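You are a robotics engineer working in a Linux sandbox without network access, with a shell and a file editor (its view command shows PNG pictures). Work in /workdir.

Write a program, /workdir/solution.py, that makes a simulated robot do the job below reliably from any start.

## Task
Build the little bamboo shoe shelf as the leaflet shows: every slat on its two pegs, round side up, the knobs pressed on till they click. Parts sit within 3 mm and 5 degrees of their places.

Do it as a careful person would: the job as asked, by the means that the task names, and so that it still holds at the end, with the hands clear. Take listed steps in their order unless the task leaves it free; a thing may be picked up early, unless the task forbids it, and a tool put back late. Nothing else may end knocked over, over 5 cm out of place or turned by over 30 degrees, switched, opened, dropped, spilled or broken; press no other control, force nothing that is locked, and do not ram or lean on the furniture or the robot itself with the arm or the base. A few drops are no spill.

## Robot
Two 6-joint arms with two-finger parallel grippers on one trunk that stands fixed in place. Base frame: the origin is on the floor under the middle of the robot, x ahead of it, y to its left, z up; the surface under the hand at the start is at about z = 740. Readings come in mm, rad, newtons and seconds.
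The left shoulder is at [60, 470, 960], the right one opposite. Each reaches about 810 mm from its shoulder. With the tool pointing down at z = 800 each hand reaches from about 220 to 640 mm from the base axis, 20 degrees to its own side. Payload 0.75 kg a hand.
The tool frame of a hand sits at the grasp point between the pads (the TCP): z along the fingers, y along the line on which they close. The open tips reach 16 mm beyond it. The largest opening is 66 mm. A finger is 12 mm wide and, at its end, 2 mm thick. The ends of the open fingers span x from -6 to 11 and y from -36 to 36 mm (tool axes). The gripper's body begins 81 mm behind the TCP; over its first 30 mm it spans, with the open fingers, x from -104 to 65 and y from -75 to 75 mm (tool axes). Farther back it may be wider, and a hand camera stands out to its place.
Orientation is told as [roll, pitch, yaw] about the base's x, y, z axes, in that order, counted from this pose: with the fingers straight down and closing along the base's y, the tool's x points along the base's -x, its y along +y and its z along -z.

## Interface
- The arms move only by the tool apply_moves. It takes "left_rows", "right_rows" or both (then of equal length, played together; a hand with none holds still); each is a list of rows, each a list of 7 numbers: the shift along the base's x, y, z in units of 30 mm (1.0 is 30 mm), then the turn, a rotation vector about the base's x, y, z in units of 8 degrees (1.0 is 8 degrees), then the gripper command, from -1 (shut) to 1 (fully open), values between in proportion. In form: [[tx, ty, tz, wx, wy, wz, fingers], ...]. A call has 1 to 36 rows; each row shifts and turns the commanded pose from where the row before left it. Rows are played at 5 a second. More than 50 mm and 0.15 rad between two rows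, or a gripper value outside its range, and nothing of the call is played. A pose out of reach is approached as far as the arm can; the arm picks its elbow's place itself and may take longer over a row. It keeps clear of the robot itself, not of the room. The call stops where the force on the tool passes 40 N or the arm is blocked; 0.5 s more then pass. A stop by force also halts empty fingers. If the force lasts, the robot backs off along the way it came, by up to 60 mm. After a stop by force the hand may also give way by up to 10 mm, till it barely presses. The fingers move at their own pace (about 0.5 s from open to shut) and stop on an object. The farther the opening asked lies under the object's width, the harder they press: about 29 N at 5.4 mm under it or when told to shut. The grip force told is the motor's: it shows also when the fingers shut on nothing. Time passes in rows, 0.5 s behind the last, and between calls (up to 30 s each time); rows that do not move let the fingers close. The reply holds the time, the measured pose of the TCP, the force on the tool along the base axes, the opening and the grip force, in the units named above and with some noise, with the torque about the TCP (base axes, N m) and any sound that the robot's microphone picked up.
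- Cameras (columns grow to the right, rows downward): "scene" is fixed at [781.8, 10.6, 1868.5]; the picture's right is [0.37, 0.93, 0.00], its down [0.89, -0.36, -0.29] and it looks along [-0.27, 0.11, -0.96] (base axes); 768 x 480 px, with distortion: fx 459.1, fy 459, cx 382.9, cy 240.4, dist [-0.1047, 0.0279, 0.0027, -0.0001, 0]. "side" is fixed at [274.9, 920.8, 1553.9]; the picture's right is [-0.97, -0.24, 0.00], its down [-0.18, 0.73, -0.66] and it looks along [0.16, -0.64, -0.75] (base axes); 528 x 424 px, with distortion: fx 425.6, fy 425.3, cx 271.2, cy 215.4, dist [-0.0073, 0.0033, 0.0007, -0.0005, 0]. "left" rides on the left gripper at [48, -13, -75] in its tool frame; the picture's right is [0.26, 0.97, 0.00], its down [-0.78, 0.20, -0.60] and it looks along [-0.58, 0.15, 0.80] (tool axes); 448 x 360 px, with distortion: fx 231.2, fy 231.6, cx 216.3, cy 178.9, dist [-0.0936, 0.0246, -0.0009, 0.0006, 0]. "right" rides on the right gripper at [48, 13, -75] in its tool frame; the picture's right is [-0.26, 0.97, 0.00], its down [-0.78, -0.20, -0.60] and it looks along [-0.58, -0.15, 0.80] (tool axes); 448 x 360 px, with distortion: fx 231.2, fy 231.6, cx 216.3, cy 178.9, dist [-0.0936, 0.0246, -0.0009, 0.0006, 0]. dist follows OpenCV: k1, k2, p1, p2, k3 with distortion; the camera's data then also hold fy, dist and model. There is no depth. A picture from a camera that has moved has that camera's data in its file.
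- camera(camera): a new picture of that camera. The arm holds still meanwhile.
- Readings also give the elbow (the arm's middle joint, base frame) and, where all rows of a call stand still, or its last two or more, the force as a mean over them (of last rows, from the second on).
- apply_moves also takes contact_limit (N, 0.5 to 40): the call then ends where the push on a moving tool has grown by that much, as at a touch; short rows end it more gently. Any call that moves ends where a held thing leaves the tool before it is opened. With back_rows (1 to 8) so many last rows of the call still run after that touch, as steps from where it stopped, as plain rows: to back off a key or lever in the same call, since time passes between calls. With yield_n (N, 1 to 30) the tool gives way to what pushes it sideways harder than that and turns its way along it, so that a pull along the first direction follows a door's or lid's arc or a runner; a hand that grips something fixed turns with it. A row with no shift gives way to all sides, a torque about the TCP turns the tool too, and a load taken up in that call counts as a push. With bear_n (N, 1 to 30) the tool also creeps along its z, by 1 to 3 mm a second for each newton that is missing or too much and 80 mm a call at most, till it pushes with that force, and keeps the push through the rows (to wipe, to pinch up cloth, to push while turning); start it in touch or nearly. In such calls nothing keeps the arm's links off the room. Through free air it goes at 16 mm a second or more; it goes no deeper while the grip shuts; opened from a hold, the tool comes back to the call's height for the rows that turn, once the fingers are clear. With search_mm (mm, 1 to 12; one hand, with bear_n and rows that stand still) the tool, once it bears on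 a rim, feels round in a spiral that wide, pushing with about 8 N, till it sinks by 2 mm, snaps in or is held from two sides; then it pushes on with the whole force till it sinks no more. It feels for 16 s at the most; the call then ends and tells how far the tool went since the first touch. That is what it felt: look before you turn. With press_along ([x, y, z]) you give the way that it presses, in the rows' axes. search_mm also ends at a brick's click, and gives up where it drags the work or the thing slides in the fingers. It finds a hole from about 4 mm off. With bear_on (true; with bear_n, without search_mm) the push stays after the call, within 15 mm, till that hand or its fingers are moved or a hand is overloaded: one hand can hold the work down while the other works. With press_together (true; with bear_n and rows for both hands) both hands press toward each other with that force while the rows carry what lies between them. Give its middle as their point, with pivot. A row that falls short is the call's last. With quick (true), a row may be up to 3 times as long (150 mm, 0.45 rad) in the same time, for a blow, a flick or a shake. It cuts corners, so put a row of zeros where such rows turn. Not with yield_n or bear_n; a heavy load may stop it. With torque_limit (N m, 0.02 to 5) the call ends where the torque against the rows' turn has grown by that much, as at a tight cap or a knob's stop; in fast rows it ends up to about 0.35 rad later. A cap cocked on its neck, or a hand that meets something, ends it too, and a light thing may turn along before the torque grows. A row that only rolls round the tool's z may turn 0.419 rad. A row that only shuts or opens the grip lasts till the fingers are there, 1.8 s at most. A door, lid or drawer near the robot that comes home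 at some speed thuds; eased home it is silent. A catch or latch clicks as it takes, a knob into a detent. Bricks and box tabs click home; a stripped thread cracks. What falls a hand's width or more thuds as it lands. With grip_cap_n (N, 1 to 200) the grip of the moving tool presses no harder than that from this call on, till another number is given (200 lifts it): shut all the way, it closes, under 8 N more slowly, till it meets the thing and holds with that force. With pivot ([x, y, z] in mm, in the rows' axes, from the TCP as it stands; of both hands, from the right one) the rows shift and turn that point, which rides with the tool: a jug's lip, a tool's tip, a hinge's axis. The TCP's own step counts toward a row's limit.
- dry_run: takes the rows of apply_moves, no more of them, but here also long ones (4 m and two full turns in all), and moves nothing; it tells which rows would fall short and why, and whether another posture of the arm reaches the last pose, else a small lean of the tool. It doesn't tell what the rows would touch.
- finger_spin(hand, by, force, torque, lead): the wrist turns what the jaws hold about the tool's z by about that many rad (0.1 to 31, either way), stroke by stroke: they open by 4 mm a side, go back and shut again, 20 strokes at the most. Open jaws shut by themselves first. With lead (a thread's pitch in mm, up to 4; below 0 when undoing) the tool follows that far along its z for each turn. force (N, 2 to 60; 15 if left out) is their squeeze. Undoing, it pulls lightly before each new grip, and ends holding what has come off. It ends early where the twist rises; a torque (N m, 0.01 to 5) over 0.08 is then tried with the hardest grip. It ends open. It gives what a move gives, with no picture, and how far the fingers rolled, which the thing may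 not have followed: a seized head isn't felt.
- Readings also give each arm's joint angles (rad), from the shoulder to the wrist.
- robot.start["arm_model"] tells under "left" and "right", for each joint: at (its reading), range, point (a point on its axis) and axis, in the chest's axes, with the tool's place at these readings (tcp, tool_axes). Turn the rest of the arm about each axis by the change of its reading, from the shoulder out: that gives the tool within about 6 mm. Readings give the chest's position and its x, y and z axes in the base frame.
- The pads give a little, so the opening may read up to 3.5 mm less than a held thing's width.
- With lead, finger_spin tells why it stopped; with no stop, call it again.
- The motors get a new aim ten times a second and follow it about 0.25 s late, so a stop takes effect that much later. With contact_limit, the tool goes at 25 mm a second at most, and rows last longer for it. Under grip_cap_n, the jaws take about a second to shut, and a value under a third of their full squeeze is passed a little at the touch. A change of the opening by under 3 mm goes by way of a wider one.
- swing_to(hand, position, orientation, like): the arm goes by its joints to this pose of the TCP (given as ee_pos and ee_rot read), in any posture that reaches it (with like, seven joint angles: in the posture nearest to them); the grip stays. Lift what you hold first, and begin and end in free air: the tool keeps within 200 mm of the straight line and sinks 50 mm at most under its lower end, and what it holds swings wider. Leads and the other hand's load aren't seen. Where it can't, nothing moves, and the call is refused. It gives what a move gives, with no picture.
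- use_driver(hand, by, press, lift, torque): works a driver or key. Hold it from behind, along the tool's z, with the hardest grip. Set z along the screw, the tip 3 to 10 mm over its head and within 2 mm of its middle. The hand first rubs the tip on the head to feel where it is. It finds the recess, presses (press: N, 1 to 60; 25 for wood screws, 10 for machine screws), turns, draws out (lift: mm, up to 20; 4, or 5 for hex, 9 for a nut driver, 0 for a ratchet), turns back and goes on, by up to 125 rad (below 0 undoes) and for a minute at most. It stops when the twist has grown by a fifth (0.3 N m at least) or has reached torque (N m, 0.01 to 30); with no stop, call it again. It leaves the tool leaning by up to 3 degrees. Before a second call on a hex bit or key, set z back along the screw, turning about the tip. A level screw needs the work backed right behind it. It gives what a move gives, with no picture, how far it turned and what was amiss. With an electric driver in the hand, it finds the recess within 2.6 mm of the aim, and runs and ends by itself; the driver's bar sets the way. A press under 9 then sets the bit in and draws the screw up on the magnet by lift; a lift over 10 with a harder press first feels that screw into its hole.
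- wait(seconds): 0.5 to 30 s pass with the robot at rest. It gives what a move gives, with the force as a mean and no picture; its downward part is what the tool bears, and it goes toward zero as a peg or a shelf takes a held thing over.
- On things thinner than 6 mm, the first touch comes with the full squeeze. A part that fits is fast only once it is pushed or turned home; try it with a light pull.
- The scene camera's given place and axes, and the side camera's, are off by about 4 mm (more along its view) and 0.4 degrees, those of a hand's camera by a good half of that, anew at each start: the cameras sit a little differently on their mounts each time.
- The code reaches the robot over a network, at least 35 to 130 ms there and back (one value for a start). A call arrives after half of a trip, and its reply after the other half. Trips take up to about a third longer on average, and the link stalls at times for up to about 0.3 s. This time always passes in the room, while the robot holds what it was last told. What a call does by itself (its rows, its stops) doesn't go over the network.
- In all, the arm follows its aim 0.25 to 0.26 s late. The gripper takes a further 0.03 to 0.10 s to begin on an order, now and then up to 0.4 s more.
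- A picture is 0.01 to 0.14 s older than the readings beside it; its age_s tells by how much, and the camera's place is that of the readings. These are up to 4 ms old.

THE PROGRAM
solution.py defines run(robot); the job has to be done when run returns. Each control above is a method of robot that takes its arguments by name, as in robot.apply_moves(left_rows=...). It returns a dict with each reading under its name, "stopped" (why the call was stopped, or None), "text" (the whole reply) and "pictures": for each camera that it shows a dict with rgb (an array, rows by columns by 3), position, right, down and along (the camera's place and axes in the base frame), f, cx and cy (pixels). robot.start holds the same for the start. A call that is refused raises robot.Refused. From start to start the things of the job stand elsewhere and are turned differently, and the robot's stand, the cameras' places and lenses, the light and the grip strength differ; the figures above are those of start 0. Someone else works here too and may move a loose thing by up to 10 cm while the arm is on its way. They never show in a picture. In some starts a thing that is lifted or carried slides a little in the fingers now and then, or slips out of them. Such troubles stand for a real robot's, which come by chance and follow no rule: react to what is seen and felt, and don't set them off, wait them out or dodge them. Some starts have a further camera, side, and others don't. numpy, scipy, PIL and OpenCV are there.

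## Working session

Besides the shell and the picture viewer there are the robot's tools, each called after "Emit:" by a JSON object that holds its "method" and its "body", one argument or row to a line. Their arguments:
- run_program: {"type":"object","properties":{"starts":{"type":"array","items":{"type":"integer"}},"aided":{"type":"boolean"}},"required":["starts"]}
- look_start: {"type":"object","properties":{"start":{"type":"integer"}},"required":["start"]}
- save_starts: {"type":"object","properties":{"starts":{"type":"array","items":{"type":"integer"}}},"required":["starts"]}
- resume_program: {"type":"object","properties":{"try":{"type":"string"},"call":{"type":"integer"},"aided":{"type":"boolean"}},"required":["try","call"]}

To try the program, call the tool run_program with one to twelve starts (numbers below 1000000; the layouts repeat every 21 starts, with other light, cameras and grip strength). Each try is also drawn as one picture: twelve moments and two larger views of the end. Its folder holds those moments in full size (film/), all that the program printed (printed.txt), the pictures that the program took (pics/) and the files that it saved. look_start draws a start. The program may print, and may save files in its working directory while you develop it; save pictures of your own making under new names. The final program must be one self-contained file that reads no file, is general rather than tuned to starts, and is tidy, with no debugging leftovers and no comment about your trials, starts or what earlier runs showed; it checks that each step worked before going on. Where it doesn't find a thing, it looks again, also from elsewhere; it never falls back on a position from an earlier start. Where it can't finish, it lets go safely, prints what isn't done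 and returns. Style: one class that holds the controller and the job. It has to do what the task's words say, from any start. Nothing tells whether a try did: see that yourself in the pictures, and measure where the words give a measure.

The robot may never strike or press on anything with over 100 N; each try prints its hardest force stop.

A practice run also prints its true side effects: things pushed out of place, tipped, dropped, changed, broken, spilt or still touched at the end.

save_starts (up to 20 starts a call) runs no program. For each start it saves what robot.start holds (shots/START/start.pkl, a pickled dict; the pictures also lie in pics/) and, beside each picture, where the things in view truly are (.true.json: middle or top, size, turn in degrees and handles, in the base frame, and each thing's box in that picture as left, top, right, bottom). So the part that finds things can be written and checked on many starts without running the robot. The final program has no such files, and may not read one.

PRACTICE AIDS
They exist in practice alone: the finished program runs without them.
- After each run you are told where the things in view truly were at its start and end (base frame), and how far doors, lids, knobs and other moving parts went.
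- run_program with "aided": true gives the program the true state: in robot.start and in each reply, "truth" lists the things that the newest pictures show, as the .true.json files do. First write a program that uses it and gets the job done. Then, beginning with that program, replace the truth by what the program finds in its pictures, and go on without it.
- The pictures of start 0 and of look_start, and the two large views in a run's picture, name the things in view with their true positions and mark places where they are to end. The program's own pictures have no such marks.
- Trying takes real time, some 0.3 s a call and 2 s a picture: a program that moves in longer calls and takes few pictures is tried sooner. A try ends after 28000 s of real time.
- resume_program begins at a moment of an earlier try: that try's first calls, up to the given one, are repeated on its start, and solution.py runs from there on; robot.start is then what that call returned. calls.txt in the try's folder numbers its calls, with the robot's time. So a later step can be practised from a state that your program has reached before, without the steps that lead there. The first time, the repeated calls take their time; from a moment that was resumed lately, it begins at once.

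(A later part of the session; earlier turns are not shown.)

Emit:
{"method": "run_program", "body": {
  "starts": [21,22,23,24,25,26,27,28,29,30,31,32]
}}

```text
start 21: the program ran to its end; ended at 1766 s after 708 calls; force stops 0; side effects: none; picture: runs/017_start21/film.png
truly, at the start (base frame, mm): shelf frame middle [436.0, 130.0, 763.0], turned -93.0 degrees; bamboo slat middle [347.0, 336.0, 744.0], turned -90.0 degrees; bamboo slat middle [361.0, -69.0, 744.0], turned -90.0 degrees; bamboo slat middle [343.0, 394.0, 744.0], turned -90.0 degrees; bamboo slat middle [412.0, -116.0, 744.0], turned -95.0 degrees; bamboo slat middle [363.0, 438.0, 744.0], turned -93.0 degrees; bamboo slat middle [336.0, -183.0, 744.0], turned -94.0 degrees; bamboo slat middle [358.0, 511.0, 744.0], turned -85.0 degrees; bamboo slat middle [672.0, -222.0, 744.0], turned 43.0 degrees; bamboo slat middle [352.0, 590.0, 744.0], turned 80.0 degrees; bamboo slat middle [473.0, -290.0, 744.0], turned -84.0 degrees; top rail middle [300.0, 139.0, 755.0], turned -88.0 degrees; top rail middle [594.0, 300.0, 755.0], turned 91.0 degrees; bamboo post middle [513.0, 549.0, 829.0], turned -92.0 degrees; bamboo post middle [510.0, 493.0, 829.0], turned -92.0 degrees; bamboo post middle [508.0, 437.0, 829.0], turned -92.0 degrees
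truly, at the end (base frame, mm): shelf frame middle [436.0, 130.0, 763.0], turned -93.0 degrees; bamboo slat middle [433.0, 80.0, 780.0], turned -93.0 degrees; bamboo slat middle [434.0, 79.0, 910.0], turned -92.0 degrees; bamboo slat middle [438.0, 179.0, 910.0], turned -92.0 degrees; bamboo slat middle [439.0, 180.0, 780.0], turned -93.0 degrees; bamboo slat middle [435.0, 130.0, 780.0], turned -93.0 degrees; bamboo slat middle [432.0, 30.0, 780.0], turned 87.0 degrees; bamboo slat middle [441.0, 230.0, 910.0], turned -92.0 degrees; bamboo slat middle [441.0, 231.0, 780.0], turned 87.0 degrees; bamboo slat middle [437.0, 130.0, 910.0], turned -92.0 degrees; bamboo slat middle [433.0, 30.0, 910.0], turned -92.0 degrees; top rail middle [505.0, 127.0, 901.0], turned -92.0 degrees; top rail middle [369.0, 132.0, 901.0], turned 87.0 degrees; bamboo post middle [374.0, 277.0, 840.0], turned -91.0 degrees; bamboo post middle [511.0, 272.0, 840.0], turned -90.0 degrees; bamboo post middle [362.0, -12.0, 840.0], turned -138.0 degrees
seated [5, 4, 2, 4, 5] calls 708

start 22: the program ran to its end; ended at 2386 s after 990 calls; force stops 0; side effects: none; picture: runs/017_start22/film.png
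truly, at the start (base frame, mm): shelf frame middle [479.0, 132.0, 763.0], turned -93.0 degrees; bamboo slat middle [376.0, 339.0, 744.0], turned -94.0 degrees; bamboo slat middle [396.0, -66.0, 744.0], turned -89.0 degrees; bamboo slat middle [401.0, 398.0, 744.0], turned -88.0 degrees; bamboo slat middle [409.0, -153.0, 744.0], turned -76.0 degrees; bamboo slat middle [417.0, 450.0, 744.0], turned -85.0 degrees; bamboo slat middle [550.0, -189.0, 744.0], turned -165.0 degrees; bamboo slat middle [407.0, 498.0, 744.0], turned -90.0 degrees; bamboo slat middle [667.0, -282.0, 744.0], turned -170.0 degrees; bamboo slat middle [429.0, 563.0, 744.0], turned -79.0 degrees; bamboo slat middle [382.0, -226.0, 744.0], turned -100.0 degrees; top rail middle [315.0, 131.0, 755.0], turned -85.0 degrees; top rail middle [647.0, 121.0, 755.0], turned -85.0 degrees; bamboo post middle [573.0, 514.0, 829.0], turned -68.0 degrees; bamboo post middle [594.0, 462.0, 829.0], turned -68.0 degrees; bamboo post middle [616.0, 410.0, 829.0], turned -68.0 degrees
truly, at the end (base frame, mm): shelf frame middle [479.0, 132.0, 763.0], turned -93.0 degrees; bamboo slat middle [485.0, 232.0, 780.0], turned -93.0 degrees; bamboo slat middle [396.0, -66.0, 744.0], turned -89.0 degrees; bamboo slat middle [479.0, 131.0, 780.0], turned -93.0 degrees; bamboo slat middle [409.0, -153.0, 744.0], turned -76.0 degrees; bamboo slat middle [417.0, 450.0, 744.0], turned -85.0 degrees; bamboo slat middle [550.0, -189.0, 744.0], turned -165.0 degrees; bamboo slat middle [477.0, 82.0, 780.0], turned -93.0 degrees; bamboo slat middle [667.0, -282.0, 744.0], turned -170.0 degrees; bamboo slat middle [481.0, 181.0, 780.0], turned -93.0 degrees; bamboo slat middle [475.0, 32.0, 780.0], turned -93.0 degrees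; top rail middle [315.0, 131.0, 755.0], turned -85.0 degrees; top rail middle [355.0, 245.0, 755.0], turned -85.0 degrees; bamboo post middle [403.0, -10.0, 840.0], turned -169.0 degrees; bamboo post middle [539.0, -17.0, 840.0], turned -165.0 degrees; bamboo post middle [555.0, 272.0, 840.0], turned -90.0 degrees
Setting down: the left arm stopped: stopped in row 21 (left hand): the force on the tool changed by as much as was asked; the commanded pose now lies on the row's line, as far along as the tool got
Not done: 1 of the 4 posts.
Not done: 2 of the 2 top rails.
Not done: 4 of the 4 knobs.
Not done: 5 of the 5 upper slats.
seated [5, 3, 0, 0, 0] calls 990

start 23: the program ran to its end; ended at 2440 s after 895 calls; force stops 0; side effects: none; picture: runs/017_start23/film.png
truly, at the start (base frame, mm): shelf frame middle [425.0, 34.0, 763.0], turned -91.0 degrees; bamboo slat middle [360.0, 244.0, 744.0], turned -88.0 degrees; bamboo slat middle [689.0, -277.0, 744.0], turned 153.0 degrees; bamboo slat middle [366.0, 322.0, 744.0], turned -99.0 degrees; bamboo slat middle [361.0, -224.0, 744.0], turned -85.0 degrees; bamboo slat middle [586.0, 390.0, 744.0], turned 178.0 degrees; bamboo slat middle [363.0, -275.0, 744.0], turned -90.0 degrees; bamboo slat middle [364.0, 385.0, 744.0], turned -84.0 degrees; bamboo slat middle [333.0, -342.0, 744.0], turned -91.0 degrees; bamboo slat middle [382.0, 500.0, 744.0], turned -85.0 degrees; bamboo slat middle [557.0, -313.0, 744.0], turned -30.0 degrees; top rail middle [274.0, 33.0, 755.0], turned -87.0 degrees; top rail middle [558.0, 46.0, 755.0], turned -93.0 degrees; bamboo post middle [520.0, 424.0, 829.0], turned -90.0 degrees; bamboo post middle [520.0, 368.0, 829.0], turned -90.0 degrees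; bamboo post middle [520.0, 312.0, 829.0], turned -90.0 degrees
truly, at the end (base frame, mm): shelf frame middle [425.0, 34.0, 763.0], turned -91.0 degrees; bamboo slat middle [426.0, 133.0, 780.0], turned -90.0 degrees; bamboo slat middle [425.0, 33.0, 780.0], turned 89.0 degrees; bamboo slat middle [425.0, 83.0, 780.0], turned -91.0 degrees; bamboo slat middle [425.0, -16.0, 780.0], turned 90.0 degrees; bamboo slat middle [426.0, 34.0, 910.0], turned -91.0 degrees; bamboo slat middle [424.0, -16.0, 910.0], turned 89.0 degrees; bamboo slat middle [426.0, 134.0, 910.0], turned -91.0 degrees; bamboo slat middle [424.0, -66.0, 780.0], turned 89.0 degrees; bamboo slat middle [426.0, 84.0, 910.0], turned -92.0 degrees; bamboo slat middle [425.0, -66.0, 910.0], turned -91.0 degrees; top rail middle [358.0, 35.0, 901.0], turned -91.0 degrees; top rail middle [493.0, 33.0, 901.0], turned -91.0 degrees; bamboo post middle [359.0, 180.0, 840.0], turned -91.0 degrees; bamboo post middle [495.0, 177.0, 840.0], turned 88.0 degrees; bamboo post middle [356.0, -110.0, 840.0], turned 167.0 degrees
seated [5, 4, 2, 4, 5] calls 895

start 24: the program ran to its end; ended at 2507 s after 932 calls; force stops 0; side effects: none; picture: runs/017_start24/film.png
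truly, at the start (base frame, mm): shelf frame middle [458.0, 24.0, 763.0], turned -90.0 degrees; bamboo slat middle [343.0, 229.0, 744.0], turned -85.0 degrees; bamboo slat middle [329.0, -175.0, 744.0], turned -88.0 degrees; bamboo slat middle [359.0, 280.0, 744.0], turned -86.0 degrees; bamboo slat middle [376.0, -231.0, 744.0], turned -85.0 degrees; bamboo slat middle [357.0, 347.0, 744.0], turned -92.0 degrees; bamboo slat middle [381.0, -399.0, 744.0], turned 96.0 degrees; bamboo slat middle [362.0, 407.0, 744.0], turned -91.0 degrees; bamboo slat middle [324.0, -313.0, 744.0], turned -94.0 degrees; bamboo slat middle [372.0, 495.0, 744.0], turned -99.0 degrees; bamboo slat middle [585.0, -451.0, 744.0], turned 11.0 degrees; top rail middle [281.0, 29.0, 755.0], turned -95.0 degrees; top rail middle [583.0, 35.0, 755.0], turned -90.0 degrees; bamboo post middle [528.0, 424.0, 829.0], turned -99.0 degrees; bamboo post middle [518.0, 368.0, 829.0], turned -99.0 degrees; bamboo post middle [509.0, 313.0, 829.0], turned -99.0 degrees
truly, at the end (base frame, mm): shelf frame middle [458.0, 24.0, 763.0], turned -90.0 degrees; bamboo slat middle [341.0, 231.0, 744.0], turned -84.0 degrees; bamboo slat middle [329.0, -175.0, 744.0], turned -88.0 degrees; bamboo slat middle [359.0, 280.0, 744.0], turned -86.0 degrees; bamboo slat middle [376.0, -231.0, 744.0], turned -85.0 degrees; bamboo slat middle [457.0, 124.0, 780.0], turned -90.0 degrees; bamboo slat middle [459.0, -76.0, 780.0], turned 90.0 degrees; bamboo slat middle [362.0, 407.0, 744.0], turned -91.0 degrees; bamboo slat middle [459.0, -26.0, 780.0], turned 90.0 degrees; bamboo slat middle [457.0, 73.0, 780.0], turned -90.0 degrees; bamboo slat middle [458.0, 24.0, 780.0], turned 90.0 degrees; top rail middle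 [391.0, 38.0, 869.0], turned -90.0 degrees; top rail middle [583.0, 35.0, 755.0], turned -90.0 degrees; bamboo post middle [507.0, 206.0, 759.0], turned 77.0 degrees; bamboo post middle [526.0, 169.0, 840.0], turned -151.0 degrees; bamboo post middle [390.0, -112.0, 841.0], turned 124.0 degrees
Not done: 2 of the 2 top rails.
Not done: 4 of the 4 knobs.
Not done: 5 of the 5 upper slats.
seated [5, 4, 0, 0, 0] calls 932

start 25: the program ran to its end; ended at 2841 s after 1192 calls; force stops 0; side effects: br knob1 is still touched; picture: runs/017_start25/film.png
truly, at the start (base frame, mm): shelf frame middle [490.0, 131.0, 763.0], turned -94.0 degrees; bamboo slat middle [391.0, 341.0, 744.0], turned -98.0 degrees; bamboo slat middle [373.0, -80.0, 744.0], turned -93.0 degrees; bamboo slat middle [409.0, 392.0, 744.0], turned -90.0 degrees; bamboo slat middle [439.0, -132.0, 744.0], turned -90.0 degrees; bamboo slat middle [368.0, 444.0, 744.0], turned -94.0 degrees; bamboo slat middle [423.0, -172.0, 744.0], turned -89.0 degrees; bamboo slat middle [369.0, 538.0, 744.0], turned -73.0 degrees; bamboo slat middle [502.0, -222.0, 744.0], turned -87.0 degrees; bamboo slat middle [697.0, 476.0, 744.0], turned -21.0 degrees; bamboo slat middle [420.0, -273.0, 744.0], turned -93.0 degrees; top rail middle [341.0, 127.0, 755.0], turned -91.0 degrees; top rail middle [640.0, 136.0, 755.0], turned -90.0 degrees; bamboo post middle [547.0, 542.0, 829.0], turned -83.0 degrees; bamboo post middle [553.0, 486.0, 829.0], turned -83.0 degrees; bamboo post middle [560.0, 430.0, 829.0], turned -83.0 degrees
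truly, at the end (base frame, mm): shelf frame middle [490.0, 131.0, 763.0], turned -94.0 degrees; bamboo slat middle [493.0, 180.0, 780.0], turned -94.0 degrees; bamboo slat middle [373.0, -80.0, 744.0], turned -93.0 degrees; bamboo slat middle [409.0, 392.0, 744.0], turned -90.0 degrees; bamboo slat middle [294.0, 40.0, 744.0], turned 0.0 degrees; bamboo slat middle [368.0, 444.0, 744.0], turned -94.0 degrees; bamboo slat middle [483.0, 31.0, 780.0], turned -93.0 degrees; bamboo slat middle [490.0, 131.0, 780.0], turned -94.0 degrees; bamboo slat middle [502.0, -222.0, 744.0], turned -87.0 degrees; bamboo slat middle [486.0, 81.0, 780.0], turned -93.0 degrees; bamboo slat middle [495.0, 231.0, 780.0], turned -94.0 degrees; top rail middle [557.0, 126.0, 901.0], turned -94.0 degrees; top rail middle [422.0, 135.0, 901.0], turned -93.0 degrees; bamboo post middle [431.0, 279.0, 840.0], turned -94.0 degrees; bamboo post middle [566.0, 271.0, 840.0], turned -93.0 degrees; bamboo post middle [549.0, -18.0, 840.0], turned -150.0 degrees
<run_path>.Late
seated [5, 4, 2, 3, 0] calls 1192

start 26: the program ran to its end; ended at 1990 s after 760 calls; force stops 0; side effects: none; picture: runs/017_start26/film.png
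truly, at the start (base frame, mm): shelf frame middle [441.0, 80.0, 763.0], turned -91.0 degrees; bamboo slat middle [367.0, 283.0, 744.0], turned -92.0 degrees; bamboo slat middle [342.0, -129.0, 744.0], turned -87.0 degrees; bamboo slat middle [329.0, 331.0, 744.0], turned -91.0 degrees; bamboo slat middle [362.0, -172.0, 744.0], turned -90.0 degrees; bamboo slat middle [328.0, 404.0, 744.0], turned 89.0 degrees; bamboo slat middle [576.0, -352.0, 744.0], turned 166.0 degrees; bamboo slat middle [324.0, 461.0, 744.0], turned -90.0 degrees; bamboo slat middle [371.0, -292.0, 744.0], turned -90.0 degrees; bamboo slat middle [358.0, 513.0, 744.0], turned -86.0 degrees; bamboo slat middle [436.0, -353.0, 744.0], turned -89.0 degrees; top rail middle [278.0, 82.0, 755.0], turned -88.0 degrees; top rail middle [591.0, 78.0, 755.0], turned -82.0 degrees; bamboo post middle [515.0, 478.0, 829.0], turned -77.0 degrees; bamboo post middle [527.0, 423.0, 829.0], turned -77.0 degrees; bamboo post middle [540.0, 369.0, 829.0], turned -77.0 degrees
truly, at the end (base frame, mm): shelf frame middle [440.0, 79.0, 763.0], turned -91.0 degrees; bamboo slat middle [440.0, 129.0, 780.0], turned -91.0 degrees; bamboo slat middle [439.0, -21.0, 911.0], turned -91.0 degrees; bamboo slat middle [442.0, 178.0, 911.0], turned -91.0 degrees; bamboo slat middle [440.0, 29.0, 780.0], turned -91.0 degrees; bamboo slat middle [442.0, 179.0, 780.0], turned 89.0 degrees; bamboo slat middle [440.0, 78.0, 780.0], turned -91.0 degrees; bamboo slat middle [441.0, 78.0, 911.0], turned 89.0 degrees; bamboo slat middle [440.0, 29.0, 911.0], turned -91.0 degrees; bamboo slat middle [441.0, 128.0, 911.0], turned -91.0 degrees; bamboo slat middle [438.0, -22.0, 780.0], turned -91.0 degrees; top rail middle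 [372.0, 80.0, 901.0], turned -91.0 degrees; top rail middle [508.0, 78.0, 901.0], turned -91.0 degrees; bamboo post middle [375.0, 224.0, 840.0], turned -93.0 degrees; bamboo post middle [511.0, 223.0, 840.0], turned -91.0 degrees; bamboo post middle [370.0, -65.0, 840.0], turned -152.0 degrees
seated [5, 4, 2, 4, 5] calls 760

start 27: the program ran to its end; ended at 2210 s after 865 calls; force stops 0; side effects: none; picture: runs/017_start27/film.png
truly, at the start (base frame, mm): shelf frame middle [446.0, 82.0, 763.0], turned -91.0 degrees; bamboo slat middle [360.0, 289.0, 744.0], turned -90.0 degrees; bamboo slat middle [664.0, -330.0, 744.0], turned -161.0 degrees; bamboo slat middle [356.0, 347.0, 744.0], turned -86.0 degrees; bamboo slat middle [347.0, -166.0, 744.0], turned -59.0 degrees; bamboo slat middle [351.0, 398.0, 744.0], turned -95.0 degrees; bamboo slat middle [249.0, 31.0, 744.0], turned 5.0 degrees; bamboo slat middle [366.0, 488.0, 744.0], turned -107.0 degrees; bamboo slat middle [363.0, -277.0, 744.0], turned -86.0 degrees; bamboo slat middle [341.0, 555.0, 744.0], turned -90.0 degrees; bamboo slat middle [324.0, -334.0, 744.0], turned -95.0 degrees; top rail middle [309.0, 100.0, 755.0], turned -93.0 degrees; top rail middle [586.0, 81.0, 755.0], turned -94.0 degrees; bamboo post middle [575.0, 456.0, 829.0], turned -113.0 degrees; bamboo post middle [553.0, 404.0, 829.0], turned -113.0 degrees; bamboo post middle [531.0, 353.0, 829.0], turned -113.0 degrees
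truly, at the end (base frame, mm): shelf frame middle [446.0, 82.0, 763.0], turned -91.0 degrees; bamboo slat middle [448.0, 182.0, 780.0], turned -91.0 degrees; bamboo slat middle [446.0, 31.0, 911.0], turned -90.0 degrees; bamboo slat middle [447.0, 131.0, 911.0], turned -90.0 degrees; bamboo slat middle [445.0, -19.0, 780.0], turned -91.0 degrees; bamboo slat middle [447.0, 181.0, 911.0], turned -90.0 degrees; bamboo slat middle [446.0, 81.0, 911.0], turned 90.0 degrees; bamboo slat middle [446.0, 82.0, 780.0], turned -91.0 degrees; bamboo slat middle [446.0, 32.0, 780.0], turned -90.0 degrees; bamboo slat middle [446.0, 132.0, 780.0], turned -91.0 degrees; bamboo slat middle [445.0, -19.0, 911.0], turned 90.0 degrees; top rail middle [378.0, 82.0, 901.0], turned -91.0 degrees; top rail middle [514.0, 81.0, 901.0], turned -91.0 degrees; bamboo post middle [380.0, 227.0, 840.0], turned -93.0 degrees; bamboo post middle [516.0, 226.0, 840.0], turned -90.0 degrees; bamboo post middle [377.0, -62.0, 840.0], turned -148.0 degrees
seated [5, 4, 2, 4, 5] calls 865

start 28: the program ran to its end; ended at 1376 s after 547 calls; force stops 0; side effects: none; picture: runs/017_start28/film.png
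truly, at the start (base frame, mm): shelf frame middle [455.0, 133.0, 763.0], turned -90.0 degrees; bamboo slat middle [384.0, 343.0, 744.0], turned -90.0 degrees; bamboo slat middle [433.0, -63.0, 744.0], turned -93.0 degrees; bamboo slat middle [371.0, 406.0, 744.0], turned -87.0 degrees; bamboo slat middle [321.0, -125.0, 744.0], turned -96.0 degrees; bamboo slat middle [243.0, 461.0, 744.0], turned -1.0 degrees; bamboo slat middle [574.0, -197.0, 744.0], turned -40.0 degrees; bamboo slat middle [365.0, 456.0, 744.0], turned -93.0 degrees; bamboo slat middle [397.0, -202.0, 744.0], turned -88.0 degrees; bamboo slat middle [385.0, 533.0, 744.0], turned -95.0 degrees; bamboo slat middle [370.0, -264.0, 744.0], turned -86.0 degrees; top rail middle [289.0, 134.0, 755.0], turned -82.0 degrees; top rail middle [590.0, 130.0, 755.0], turned -92.0 degrees; bamboo post middle [537.0, 546.0, 829.0], turned -84.0 degrees; bamboo post middle [542.0, 490.0, 829.0], turned -84.0 degrees; bamboo post middle [548.0, 434.0, 829.0], turned -84.0 degrees
truly, at the end (base frame, mm): shelf frame middle [455.0, 133.0, 763.0], turned -90.0 degrees; bamboo slat middle [456.0, 233.0, 780.0], turned -90.0 degrees; bamboo slat middle [455.0, 133.0, 780.0], turned -91.0 degrees; bamboo slat middle [371.0, 407.0, 744.0], turned -88.0 degrees; bamboo slat middle [321.0, -125.0, 744.0], turned -96.0 degrees; bamboo slat middle [456.0, 183.0, 780.0], turned 90.0 degrees; bamboo slat middle [455.0, 33.0, 780.0], turned -91.0 degrees; bamboo slat middle [454.0, 84.0, 780.0], turned -91.0 degrees; bamboo slat middle [397.0, -202.0, 744.0], turned -88.0 degrees; bamboo slat middle [386.0, 533.0, 744.0], turned -95.0 degrees; bamboo slat middle [327.0, -69.0, 744.0], turned -90.0 degrees; top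 rail middle [384.0, 148.0, 869.0], turned -90.0 degrees; top rail middle [524.0, 133.0, 901.0], turned -91.0 degrees; bamboo post middle [296.0, 339.0, 752.0], turned 128.0 degrees; bamboo post middle [525.0, 278.0, 840.0], turned -90.0 degrees; bamboo post middle [385.0, -2.0, 841.0], turned 146.0 degrees
Not done: 1 of the 2 top rails.
Not done: 4 of the 4 knobs.
Not done: 5 of the 5 upper slats.
seated [5, 4, 1, 0, 0] calls 547

start 29: the program ran to its end; ended at 2316 s after 902 calls; force stops 3, the hardest at 40 N; side effects: none; picture: runs/017_start29/film.png
truly, at the start (base frame, mm): shelf frame middle [431.0, 72.0, 763.0], turned -89.0 degrees; bamboo slat middle [354.0, 291.0, 744.0], turned -84.0 degrees; bamboo slat middle [361.0, -119.0, 744.0], turned -90.0 degrees; bamboo slat middle [385.0, 344.0, 744.0], turned -92.0 degrees; bamboo slat middle [341.0, -172.0, 744.0], turned -91.0 degrees; bamboo slat middle [362.0, 393.0, 744.0], turned -87.0 degrees; bamboo slat middle [330.0, -258.0, 744.0], turned -94.0 degrees; bamboo slat middle [357.0, 448.0, 744.0], turned -90.0 degrees; bamboo slat middle [506.0, -356.0, 744.0], turned -4.0 degrees; bamboo slat middle [332.0, 507.0, 744.0], turned 86.0 degrees; bamboo slat middle [348.0, -330.0, 744.0], turned -78.0 degrees; top rail middle [275.0, 77.0, 755.0], turned -95.0 degrees; top rail middle [583.0, 85.0, 755.0], turned -90.0 degrees; bamboo post middle [578.0, 460.0, 829.0], turned -107.0 degrees; bamboo post middle [562.0, 407.0, 829.0], turned -107.0 degrees; bamboo post middle [546.0, 353.0, 829.0], turned -107.0 degrees
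truly, at the end (base frame, mm): shelf frame middle [410.0, 95.0, 763.0], turned -84.0 degrees; bamboo slat middle [401.0, 194.0, 780.0], turned -85.0 degrees; bamboo slat middle [416.0, 45.0, 780.0], turned -84.0 degrees; bamboo slat middle [400.0, 194.0, 910.0], turned -84.0 degrees; bamboo slat middle [420.0, -5.0, 910.0], turned -84.0 degrees; bamboo slat middle [405.0, 145.0, 910.0], turned -84.0 degrees; bamboo slat middle [411.0, 95.0, 780.0], turned 96.0 degrees; bamboo slat middle [406.0, 144.0, 780.0], turned -84.0 degrees; bamboo slat middle [415.0, 45.0, 910.0], turned -84.0 degrees; bamboo slat middle [410.0, 96.0, 910.0], turned 96.0 degrees; bamboo slat middle [421.0, -5.0, 780.0], turned -84.0 degrees; top rail middle [342.0, 89.0, 901.0], turned -84.0 degrees; top rail middle [478.0, 102.0, 901.0], turned -84.0 degrees; bamboo post middle [328.0, 233.0, 840.0], turned -77.0 degrees; bamboo post middle [464.0, 246.0, 840.0], turned -92.0 degrees; bamboo post middle [357.0, -56.0, 840.0], turned -145.0 degrees
seated [5, 4, 2, 4, 5] calls 902

start 30: the program ran to its end; ended at 2053 s after 814 calls; force stops 0; side effects: none; picture: runs/017_start30/film.png
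truly, at the start (base frame, mm): shelf frame middle [430.0, 188.0, 763.0], turned -92.0 degrees; bamboo slat middle [360.0, 390.0, 744.0], turned -87.0 degrees; bamboo slat middle [400.0, -12.0, 744.0], turned -89.0 degrees; bamboo slat middle [354.0, 442.0, 744.0], turned -84.0 degrees; bamboo slat middle [373.0, -66.0, 744.0], turned -90.0 degrees; bamboo slat middle [723.0, 489.0, 744.0], turned -12.0 degrees; bamboo slat middle [325.0, -134.0, 744.0], turned -93.0 degrees; bamboo slat middle [335.0, 555.0, 744.0], turned -90.0 degrees; bamboo slat middle [343.0, -190.0, 744.0], turned -92.0 degrees; bamboo slat middle [350.0, 614.0, 744.0], turned -101.0 degrees; bamboo slat middle [371.0, -252.0, 744.0], turned -87.0 degrees; top rail middle [283.0, 172.0, 755.0], turned -90.0 degrees; top rail middle [595.0, 219.0, 755.0], turned -87.0 degrees; bamboo post middle [498.0, 593.0, 829.0], turned -87.0 degrees; bamboo post middle [501.0, 537.0, 829.0], turned -87.0 degrees; bamboo post middle [504.0, 481.0, 829.0], turned -87.0 degrees
truly, at the end (base frame, mm): shelf frame middle [431.0, 187.0, 763.0], turned -92.0 degrees; bamboo slat middle [432.0, 236.0, 780.0], turned -92.0 degrees; bamboo slat middle [428.0, 137.0, 780.0], turned -92.0 degrees; bamboo slat middle [434.0, 236.0, 910.0], turned -93.0 degrees; bamboo slat middle [436.0, 286.0, 910.0], turned -93.0 degrees; bamboo slat middle [431.0, 186.0, 780.0], turned -92.0 degrees; bamboo slat middle [428.0, 86.0, 910.0], turned -93.0 degrees; bamboo slat middle [432.0, 186.0, 910.0], turned -93.0 degrees; bamboo slat middle [434.0, 287.0, 780.0], turned 88.0 degrees; bamboo slat middle [430.0, 136.0, 910.0], turned -93.0 degrees; bamboo slat middle [427.0, 88.0, 780.0], turned 88.0 degrees; top rail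 middle [500.0, 184.0, 901.0], turned 88.0 degrees; top rail middle [364.0, 190.0, 901.0], turned -92.0 degrees; bamboo post middle [369.0, 335.0, 840.0], turned -93.0 degrees; bamboo post middle [505.0, 328.0, 840.0], turned -90.0 degrees; bamboo post middle [357.0, 45.0, 840.0], turned -92.0 degrees
seated [5, 4, 2, 4, 5] calls 814

start 31: the program ran to its end; ended at 2550 s after 1106 calls; force stops 0; side effects: br knob0 is still touched; picture: runs/017_start31/film.png
truly, at the start (base frame, mm): shelf frame middle [443.0, 140.0, 763.0], turned -93.0 degrees; bamboo slat middle [402.0, 340.0, 744.0], turned -91.0 degrees; bamboo slat middle [513.0, -74.0, 744.0], turned 89.0 degrees; bamboo slat middle [400.0, 399.0, 744.0], turned -93.0 degrees; bamboo slat middle [455.0, -117.0, 744.0], turned -90.0 degrees; bamboo slat middle [411.0, 452.0, 744.0], turned -95.0 degrees; bamboo slat middle [418.0, -169.0, 744.0], turned -92.0 degrees; bamboo slat middle [407.0, 498.0, 744.0], turned -90.0 degrees; bamboo slat middle [425.0, -228.0, 744.0], turned -94.0 degrees; bamboo slat middle [397.0, 584.0, 744.0], turned -84.0 degrees; bamboo slat middle [384.0, -294.0, 744.0], turned -101.0 degrees; top rail middle [288.0, 47.0, 755.0], turned 91.0 degrees; top rail middle [624.0, 138.0, 755.0], turned -91.0 degrees; bamboo post middle [611.0, 520.0, 829.0], turned -111.0 degrees; bamboo post middle [591.0, 467.0, 829.0], turned -111.0 degrees; bamboo post middle [571.0, 415.0, 829.0], turned -111.0 degrees
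truly, at the end (base frame, mm): shelf frame middle [442.0, 140.0, 763.0], turned -93.0 degrees; bamboo slat middle [447.0, 240.0, 780.0], turned -93.0 degrees; bamboo slat middle [441.0, 140.0, 780.0], turned 87.0 degrees; bamboo slat middle [400.0, 399.0, 744.0], turned -93.0 degrees; bamboo slat middle [445.0, 189.0, 780.0], turned -93.0 degrees; bamboo slat middle [411.0, 452.0, 744.0], turned -95.0 degrees; bamboo slat middle [437.0, 40.0, 780.0], turned -93.0 degrees; bamboo slat middle [407.0, 498.0, 744.0], turned -90.0 degrees; bamboo slat middle [425.0, -228.0, 744.0], turned -94.0 degrees; bamboo slat middle [439.0, 90.0, 780.0], turned -93.0 degrees; bamboo slat middle [423.0, -68.0, 744.0], turned -91.0 degrees; top rail middle [375.0, 145.0, 901.0], turned 88.0 degrees; top rail middle [509.0, 138.0, 901.0], turned -93.0 degrees; bamboo post middle [381.0, 289.0, 840.0], turned -96.0 degrees; bamboo post middle [517.0, 282.0, 840.0], turned -50.0 degrees; bamboo post middle [504.0, -8.0, 840.0], turned -152.0 degrees
<run_path>.Late
seated [5, 4, 2, 0, 0] calls 1106

start 32: the program ran to its end; ended at 1752 s after 684 calls; force stops 0; side effects: none; picture: runs/017_start32/film.png
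truly, at the start (base frame, mm): shelf frame middle [424.0, 96.0, 763.0], turned -91.0 degrees; bamboo slat middle [605.0, 348.0, 744.0], turned 177.0 degrees; bamboo slat middle [374.0, -110.0, 744.0], turned -89.0 degrees; bamboo slat middle [383.0, 340.0, 744.0], turned -94.0 degrees; bamboo slat middle [379.0, -169.0, 744.0], turned -96.0 degrees; bamboo slat middle [330.0, 403.0, 744.0], turned -90.0 degrees; bamboo slat middle [378.0, -232.0, 744.0], turned -87.0 degrees; bamboo slat middle [363.0, 453.0, 744.0], turned -90.0 degrees; bamboo slat middle [363.0, -278.0, 744.0], turned -90.0 degrees; bamboo slat middle [340.0, 534.0, 744.0], turned -96.0 degrees; bamboo slat middle [362.0, -346.0, 744.0], turned 92.0 degrees; top rail middle [286.0, 121.0, 755.0], turned -89.0 degrees; top rail middle [568.0, 63.0, 755.0], turned -90.0 degrees; bamboo post middle [526.0, 483.0, 829.0], turned -90.0 degrees; bamboo post middle [525.0, 427.0, 829.0], turned -90.0 degrees; bamboo post middle [525.0, 371.0, 829.0], turned -90.0 degrees
truly, at the end (base frame, mm): shelf frame middle [417.0, 89.0, 763.0], turned -90.0 degrees; bamboo slat middle [605.0, 348.0, 744.0], turned 177.0 degrees; bamboo slat middle [416.0, 189.0, 780.0], turned -90.0 degrees; bamboo slat middle [416.0, 139.0, 780.0], turned -90.0 degrees; bamboo slat middle [416.0, 39.0, 780.0], turned -90.0 degrees; bamboo slat middle [330.0, 403.0, 744.0], turned -90.0 degrees; bamboo slat middle [378.0, -232.0, 744.0], turned -87.0 degrees; bamboo slat middle [363.0, 453.0, 744.0], turned -90.0 degrees; bamboo slat middle [418.0, -11.0, 780.0], turned 90.0 degrees; bamboo slat middle [417.0, 89.0, 780.0], turned -90.0 degrees; bamboo slat middle [362.0, -346.0, 744.0], turned 92.0 degrees; top rail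 middle [485.0, 90.0, 901.0], turned -90.0 degrees; top rail middle [348.0, 103.0, 869.0], turned -90.0 degrees; bamboo post middle [398.0, 245.0, 771.0], turned -77.0 degrees; bamboo post middle [485.0, 235.0, 840.0], turned -93.0 degrees; bamboo post middle [349.0, -46.0, 841.0], turned -146.0 degrees
Not done: 1 of the 2 top rails.
Not done: 4 of the 4 knobs.
Not done: 5 of the 5 upper slats.
seated [5, 4, 1, 0, 0] calls 684
```

View /workdir/runs/017_start21/film.png

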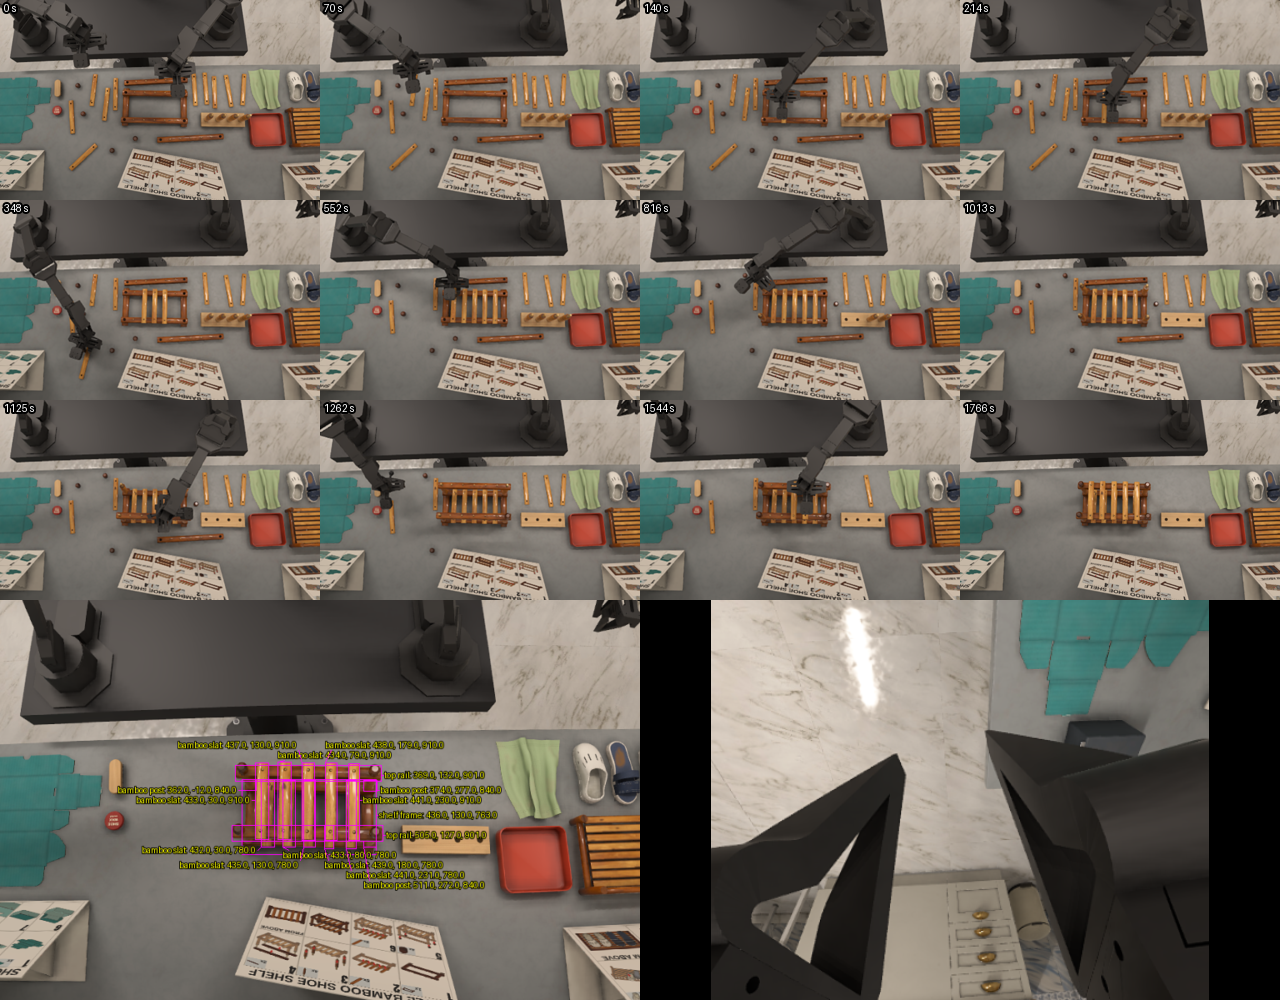

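```bash
cd /workdir; cat sm.py | head -40; for n in 21 22 23 24 25 26 27 28 29 30 31 32; do echo "== $n $(tail -1 runs/017_start$n/dev.txt)"; grep TROUBLE runs/017_start$n/dev.txt | cut -c9-110; done
```

```text
import sys,re
for r in sys.argv[1:]:
    out=[];
    for l in open(f'runs/{r}/dev.txt'):
        if l.startswith('PICK'):
            m=re.match(r'PICK c(\d+) (\w+) at \[(.*?)\] (\w)\w+ cost (\S+) tcp \S+ \S+ \S+ tilt (\S+) skew (\S+) lean (\S+)',l); out.append(f'\n c{m[1]} {m[2]} {m[4]} t{m[6]}'+(f' sk{m[7]}' if m[7]!='0' else '')+(f' ln{m[8]}' if m[8]!='0' else ''))
        elif l.startswith('PUT'): out.append(' >'+re.match(r'PUT c\d+ \w+ (.*?\])',l)[1].replace('frame','').replace('table','T')+' ')
        elif 'SEAT' in l: out.append('.')
        elif l.startswith('TROUBLE'): out.append(' !'+l.split()[1]+' '+' '.join(l.split()[2:])[:28])
    t=''.join(out).split('\n')[1:]
    print('==',r,'|'.join(x for x in t if not ('slat' in x and x.endswith(' .'))))
== 21 real 3800 cpu 469 seated [5, 4, 2, 4, 5]
147 a slat hasn't gone home
365 a post hasn't gone home
391 a post hasn't gone home
== 22 real 5124 cpu 603 seated [5, 3, 0, 0, 0]
283 a post won't go into its place
364 a post won't go into its place
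440 a post won't go into its place
519 a post won't go into its place
610 a post won't go into its place
685 a post won't go into its place
764 a post won't go into its place
837 a post won't go into its place
981 a post isn't where it was
988 a post isn't where it was
== 23 real 5403 cpu 725 seated [5, 4, 2, 4, 5]
195 a rail isn't where it was
312 a post won't go into its place
434 a post hasn't gone home
782 a slat hasn't gone home
876 the held slat can't be made out
== 24 real 5198 cpu 668 seated [5, 4, 0, 0, 0]
309 a post won't go into its place
434 a post won't go into its place
515 a post won't go into its place
564 a post hasn't gone home
654 a post hasn't gone home
686 a post hasn't gone home
837 a post isn't where it was
868 a rail hasn't gone home
900 a rail isn't where it was
930 a rail hasn't gone home
== 25 real 6007 cpu 675 seated [5, 4, 2, 3, 0]
332 a post won't go into its place
423 a post won't go into its place
549 a post won't go into its place
622 a post hasn't gone home
712 a post won't go into its place
732 a post hasn't gone home
910 the held rail can't be made out
1000 a rail won't go into its place
1076 a knob isn't where it was
== 26 real 4303 cpu 541 seated [5, 4, 2, 4, 5]
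148 the right arm stopped: stopped in row 10 (right hand): the held thing left the tool; the commanded
374 a post won't go into its place
== 27 real 4858 cpu 548 seated [5, 4, 2, 4, 5]
355 a post hasn't gone home
443 a post hasn't gone home
== 28 real 2963 cpu 391 seated [5, 4, 1, 0, 0]
238 a post hasn't gone home
269 a post hasn't gone home
396 a post isn't where it was
400 no post can be brought to its place
401 no post can be brought to its place
402 no post can be brought to its place
456 a rail hasn't gone home
488 a rail hasn't gone home
517 a rail hasn't gone home
545 a rail isn't where it was
== 29 real 5370 cpu 668 seated [5, 4, 2, 4, 5]
169 a slat hasn't gone home
400 a post hasn't gone home
481 a post hasn't gone home
583 the right arm stopped: stopped in row 13 (right hand): the force on the tool passed its limit at 4
584 the right arm stopped: stopped in row 2 (right hand): the force on the tool passed its limit at 40
585 the right arm stopped: stopped in row 9 (right hand): the force on the tool passed its limit at 40
636 a knob isn't where it was
845 the held slat can't be made out
== 30 real 4479 cpu 572 seated [5, 4, 2, 4, 5]
160 a slat won't go into its place
253 a slat hasn't gone home
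691 a slat hasn't gone home
== 31 real 6006 cpu 584 seated [5, 4, 2, 0, 0]
355 a post won't go into its place
447 a post won't go into its place
564 a post hasn't gone home
875 a knob won't go into its place
1024 a knob won't go into its place
== 32 real 3764 cpu 517 seated [5, 4, 1, 0, 0]
50 a slat isn't where it was
348 a post hasn't gone home
567 a post isn't where it was
571 no post can be brought to its place
572 no post can be brought to its place
650 a rail hasn't gone home
677 a rail hasn't gone home
682 no rail can be brought to its place
683 no rail can be brought to its place
684 no rail can be brought to its place
```

```bash
cd /workdir && python3 sm.py 017_start{21,22,23,24,25,26,27,28,29,30,31,32} | cut -c1-1100
```

```text
== 017_start21  c49 slat40 l t0 >[0 0 36] ....| c120 slat32 r t33 sk32 >[0 -100 36] . !147 a slat hasn't gone home| c179 slat35 r t24 >[0 -100 36] ..| c215 knob42 l t48 >T[427 340 0] .| c235 knob44 r t0 >T[267 -125 0] .| c257 post25 l t-46 >[68 -145 18] .| c284 post26 l t10 >[-68 -145 18] .| c309 post27 l t0 >[68 145 18] ..| c341 post28 l t0 >[-68 145 18] . !365 a post hasn't gone home| c369 post28 l t10 >[-68 145 18] . !391 a post hasn't gone home| c395 post28 l t10 >[-68 145 18] .| c421 rail29 l t-12 >[68 0 146] .| c448 rail30 l t12 >[-68 0 146] .| c477 knob42 l t0 >[68 145 166] .| c497 knob43 r t-12 >[-68 -145 166] ..| c530 knob44 l t-24 >[-68 145 166] ..| c563 knob41 r t-42 >[68 -145 166] .
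== 017_start22  c147 knob42 r t0 >T[302 -125 0] .| c166 knob43 r t0 >T[372 -110 0] .| c184 rail29 l t24 ln12 >T[352 250 5] .| c206 post25 l t-46 >[68 -145 18] ........ !283 a post won't go into its pla >[68 -145 18] ........ !364 a post won't go into its pla >[-68 -145 18] ........ !440 a post won't go into its pla >[68 -145 18] ........ !519 a post won't go into its pla| c527 post26 l t-46 >[68 -145 18] ........ !610 a post won't go into its pla >[68 -145 18] ........ !685 a post won't go into its pla >[-68 -145 18] ........ !764 a post won't go into its pla >[68 -145 18] ........ !837 a post won't go into its pla| c845 post27 l t-46 >[68 -145 18] .......| c922 post28 l t19 >[-68 -145 18] .| c946 post26 l t12 >[68 145 18] ..| c979 post25 l t10 !981 a post isn't where it was| c985 post25 l t10 !988 a post isn't where it was
== 017_start23  c154 knob44 r t32 >T[318 130 0] .| c172 knob44 l t0 >T[308 235 0] .| c193 rail30 l t24 !195 a rail isn't where it was| c200 rail30 r t-36 ln12 >T[427 36 -1] .| c218 post25 l t-56 >[68 -145 18] ........ !312 a post won't go into its pla >[68 -145 18] ...| c359 post26 l t-46 >[-68 -145 18] .| c386 post27 l t0 >[68 145 18] .... !434 a post hasn't gone home| c439 post27 l t10 >[68 145 18] ...| c488 post28 l t0 >[-68 145 18] .| c514 rail30 l t24 >[68 0 146] ....| c586 rail29 l t0 >[-68 0 146] .| c614 knob41 r t0 >[-68 -145 166] .| c635 knob42 r t-12 >[68 -145 166] .| c661 knob44 l t-12 >[68 145 166] .| c688 knob43 r t48 >[-68 145 166] ..| c758 slat35 r t0 >[0 -100 166] . !782 a slat hasn't gone home
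== 017_start24  c46 slat31 l t0 >[0 50 36] ...| c173 knob44 r t0 >T[336 -65 0] .| c192 post25 l t-56 >[68 -145 18] ........ !309 a post won't go into its pla >[68 -145 18] ..| c338 post26 l t-46 >[-68 -145 18] ........ !434 a post won't go into its pla >[-68 -145 18] ........ !515 a post won't go into its pla >[68 145 18] .... !564 a post hasn't gone home| c569 post26 l t-56 >[-68 -145 18] ....... !654 a post hasn't gone home| c659 post26 l t-46 >[-68 -145 18] . !686 a post hasn't gone home| c691 post26 r t0 >[-68 -145 18] ......| c758 post27 l t10 >[68 145 18] .| c785 post28 l t0 >[-68 145 18] ... !837 a post isn't where it was| c841 rail29 l t-12 >[-68 0 146] . !868 a rail hasn't gone home| c873 rail29 l t12 >[-68 0 146] . !900 a rail isn't where it was| c905 rail29 l t12 >[-68 0 146] . !930 a rail hasn't gone home
== 017_start25  c191 knob41 r t-12 >T[297 -140 0] .| c211 knob43 r t-12 >T[357 -140 0] .| c230 rail29 l t33 ln12 >T[492 132 -4] .| c252 post25 l t-46 >[68 -145 18] ........ !332 a post won't go into its pla >[68 -145 18] ........ !423 a post won't go into its pla >[-68 -145 18] ....| c466 post26 l t-46 >[68 -145 18] ........ !549 a post won't go into its pla >[68 -145 18] ....... !622 a post hasn't gone home| c627 post26 l t-56 >[68 -145 18] ........ !712 a post won't go into its pla >[68 -145 18] . !732 a post hasn't gone home| c737 post26 r t32 >[68 -145 18] ..| c770 post27 l t10 >[68 145 18] ..| c810 post28 l t0 >[-68 145 18] .| c836 rail29 l t33 >[68 0 146] ....... !910 the held rail can't be made  >T[636 400 5] .| c923 rail30 l t33 >[68 0 146] ........ !1000 a rail won't go into its pla >T[366 190 -5] .| c1014 rail30 l t-24 >[68 0 146] .| c1042 rail29 l t12 >[-68 0 146] .| c1073 knob41 l t24 !1076 a knob isn't where it was| c1081 knob42 r t-24 >[-68 -145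 166] .| c1103 knob44 r t-36 >[68 -145 166] ...| c1158 knob43 l t38 >[-68 145 166] .| c1182 knob41 r t-12 >T[345 -5 0] 
== 017_start26  c76 slat34 r t24 >[0 -50 36] ..| c136 slat40 r t40 >[0 0 36]  !148 the right arm stopped: stopp| c152 slat40 r t40 >[0 0 36] ..| c187 knob42 r t0 >T[315 10 0] .| c207 knob42 l t0 >T[315 265 0] .| c228 knob43 r t0 >T[315 10 0] .| c250 knob43 l t0 >T[445 280 0] .| c273 rail29 l t33 >T[434 72 -2] .| c292 post25 l t-46 >[68 -145 18] ........ !374 a post won't go into its pla >[68 -145 18] .| c394 post26 l t19 >[-68 -145 18] .| c425 post27 l t0 >[68 145 18] ...| c468 post28 l t0 >[-68 145 18] .| c493 rail29 l t-24 >[68 0 146] .| c519 rail30 l t0 >[-68 0 146] .| c545 knob41 r t0 >[-68 -145 166] .| c567 knob42 l t0 >[-68 145 166] .| c591 knob43 l t0 >[68 145 166] .| c614 knob44 r t-24 >[68 -145 166] .
== 017_start27  c126 slat36 r t33 >[0 -50 36] ..| c167 knob41 r t0 >T[260 -95 0] .| c186 knob43 r t0 >T[320 -110 0] .| c205 rail30 l t33 >T[445 83 -1] .| c226 post25 l t-46 >[68 -145 18] .......| c316 post26 l t19 >[-68 -145 18] .. !355 a post hasn't gone home| c360 post26 r t24 >[-68 -145 18] ..| c392 post27 l t0 >[68 145 18] .| c418 post28 l t0 >[-68 145 18] . !443 a post hasn't gone home| c447 post28 l t0 >[-68 145 18] ......| c519 rail30 l t-24 >[68 0 146] .| c554 rail29 l t0 >[-68 0 146] .| c582 knob41 l t-12 >[68 145 166] .| c611 knob42 r t-24 >[68 -145 166] .| c637 knob43 l t32 >[-68 145 166] .| c664 knob44 r t-12 >[-68 -145 166] .| c798 slat40 r t40 sk32 >[0 -50 166] ....
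== 017_start28  c168 knob44 r t0 >T[241 10 0] .| c187 post25 l t-46 >[68 -145 18] .| c215 post26 l t19 >[-68 -145 18] . !238 a post hasn't gone home| c243 post26 l t19 >[-68 -145 18] . !269 a post hasn't gone home| c274 post26 r t10 >[-68 -145 18] .| c297 post27 l t0 >[68 145 18] ....| c353 post28 l t0 >[-68 145 18] .. !396 a post isn't where it was !400 no post can be brought to it !401 no post can be brought to it !402 no post can be brought to it| c403 rail30 l t-12 >[68 0 146] .| c431 rail29 l t0 >[-68 0 146] . !456 a rail hasn't gone home| c461 rail29 l t0 >[-68 0 146] . !488 a rail hasn't gone home| c493 rail29 l t12 >[-68 0 146] . !517 a rail hasn't gone home| c522 rail29 l t0 >[-68 0 146] . !545 a rail isn't where it was
== 017_start29  c127 slat40 r t33 >[0 0 36] ... !169 a slat hasn't gone home| c202 knob42 r t0 >T[315 -125 0] .| c221 rail30 l t33 >T[438 63 1] .| c242 post25 l t-46 >[68 -145 18] .......| c319 post26 l t24 >[-68 -145 18] ..| c352 post27 l t0 >[68 145 18] .| c375 post28 l t0 >[-68 145 18] . !400 a post hasn't gone home| c404 post28 l t0 >[-68 145 18] ....... !481 a post hasn't gone home| c486 post28 l t19 >[-68 145 18] .| c510 rail30 l t-24 >[68 0 146] .| c536 rail29 l t0 >[-68 0 146] .| c562 knob41 r t-12 >[68 -145 166]  !583 the right arm stopped: stopp !584 the right arm stopped: stopp !585 the right arm stopped: stopp >[68 -145 166] .| c602 knob42 l t32 >[68 145 166] .| c632 knob43 r t0 !636 a knob isn't where it was| c641 knob44 r t-12 >[-68 -145 166] .| c661 knob43 r t56 >[-68 145 166] .| c864 slat39 r t33 >[0 -50 166] ..
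== 017_start30  c227 slat31 l t12 >[0 100 36] . !253 a slat hasn't gone home| c302 knob43 r t0 >T[257 -35 0] .| c319 knob44 r t0 >T[257 -80 0] .| c337 post25 l t19 >[68 -145 18] ..| c373 post26 l t0 >[-68 -145 18] .| c401 post27 l t0 >[68 145 18] .....| c459 post28 l t0 >[-68 145 18] .| c485 rail30 l t0 >[68 0 146] .| c517 rail29 l t24 ln-6 >[-68 0 146] .| c545 knob41 r t-24 >[-68 -145 166] .| c567 knob43 l t0 >[-68 145 166] .| c592 knob44 l t-12 >[68 145 166] .| c613 knob42 r t-36 >[68 -145 166] .| c668 slat38 l t0 >[0 0 166] . !691 a slat hasn't gone home| c695 slat38 l t0 >[0 0 166] ...
== 017_start31  c184 knob42 l t44 >T[276 280 0] .| c207 knob43 r t-24 >T[306 -155 0] .| c228 rail30 l t24 ln12 >T[434 141 -2] .| c250 post25 l t-46 >[68 -145 18] ........ !355 a post won't go into its pla >[68 -145 18] ........ !447 a post won't go into its pla >[-68 -145 18] ..| c482 post26 l t-46 >[68 -145 18] ....... !564 a post hasn't gone home| c569 post26 r t-46 >[68 -145 18] ....| c626 post27 l t0 >[68 145 18] ..| c669 post28 l t10 >[-68 145 18] .| c700 rail30 l t-12 >[68 0 146] .| c726 rail29 l t0 >[-68 0 146] .| c756 knob41 r t-12 >[-68 -145 166] ........ !875 a knob won't go into its pla >[-68 -145 166] ........ !1024 a knob won't go into its pla >[-68 -145 166] ....
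== 017_start32  c46 slat37 l t12 !50 a slat isn't where it was| c124 slat34 r t24 >[0 -50 36] ........| c251 knob43 r t-24 >T[273 -95 0] .| c272 knob44 r t-12 >T[323 -125 0] .| c294 post25 l t-46 >[68 -145 18] .| c323 post26 l t19 >[-68 -145 18] . !348 a post hasn't gone home| c353 post26 l t19 >[-68 -145 18] ..| c397 post27 l t0 >[68 145 18] .......| c494 post28 l t0 >[-68 145 18] ..... !567 a post isn't where it was !571 no post can be brought to it !572 no post can be brought to it| c573 rail30 l t-12 >[68 0 146] ..| c616 rail29 l t40 ln-12 >[-68 0 146] . !650 a rail hasn't gone home| c654 rail29 l t0 >[-68 0 146] . !677 a rail hasn't gone home !682 no rail can be brought to it !683 no rail can be brought to it !684 no rail can be brought to it
```

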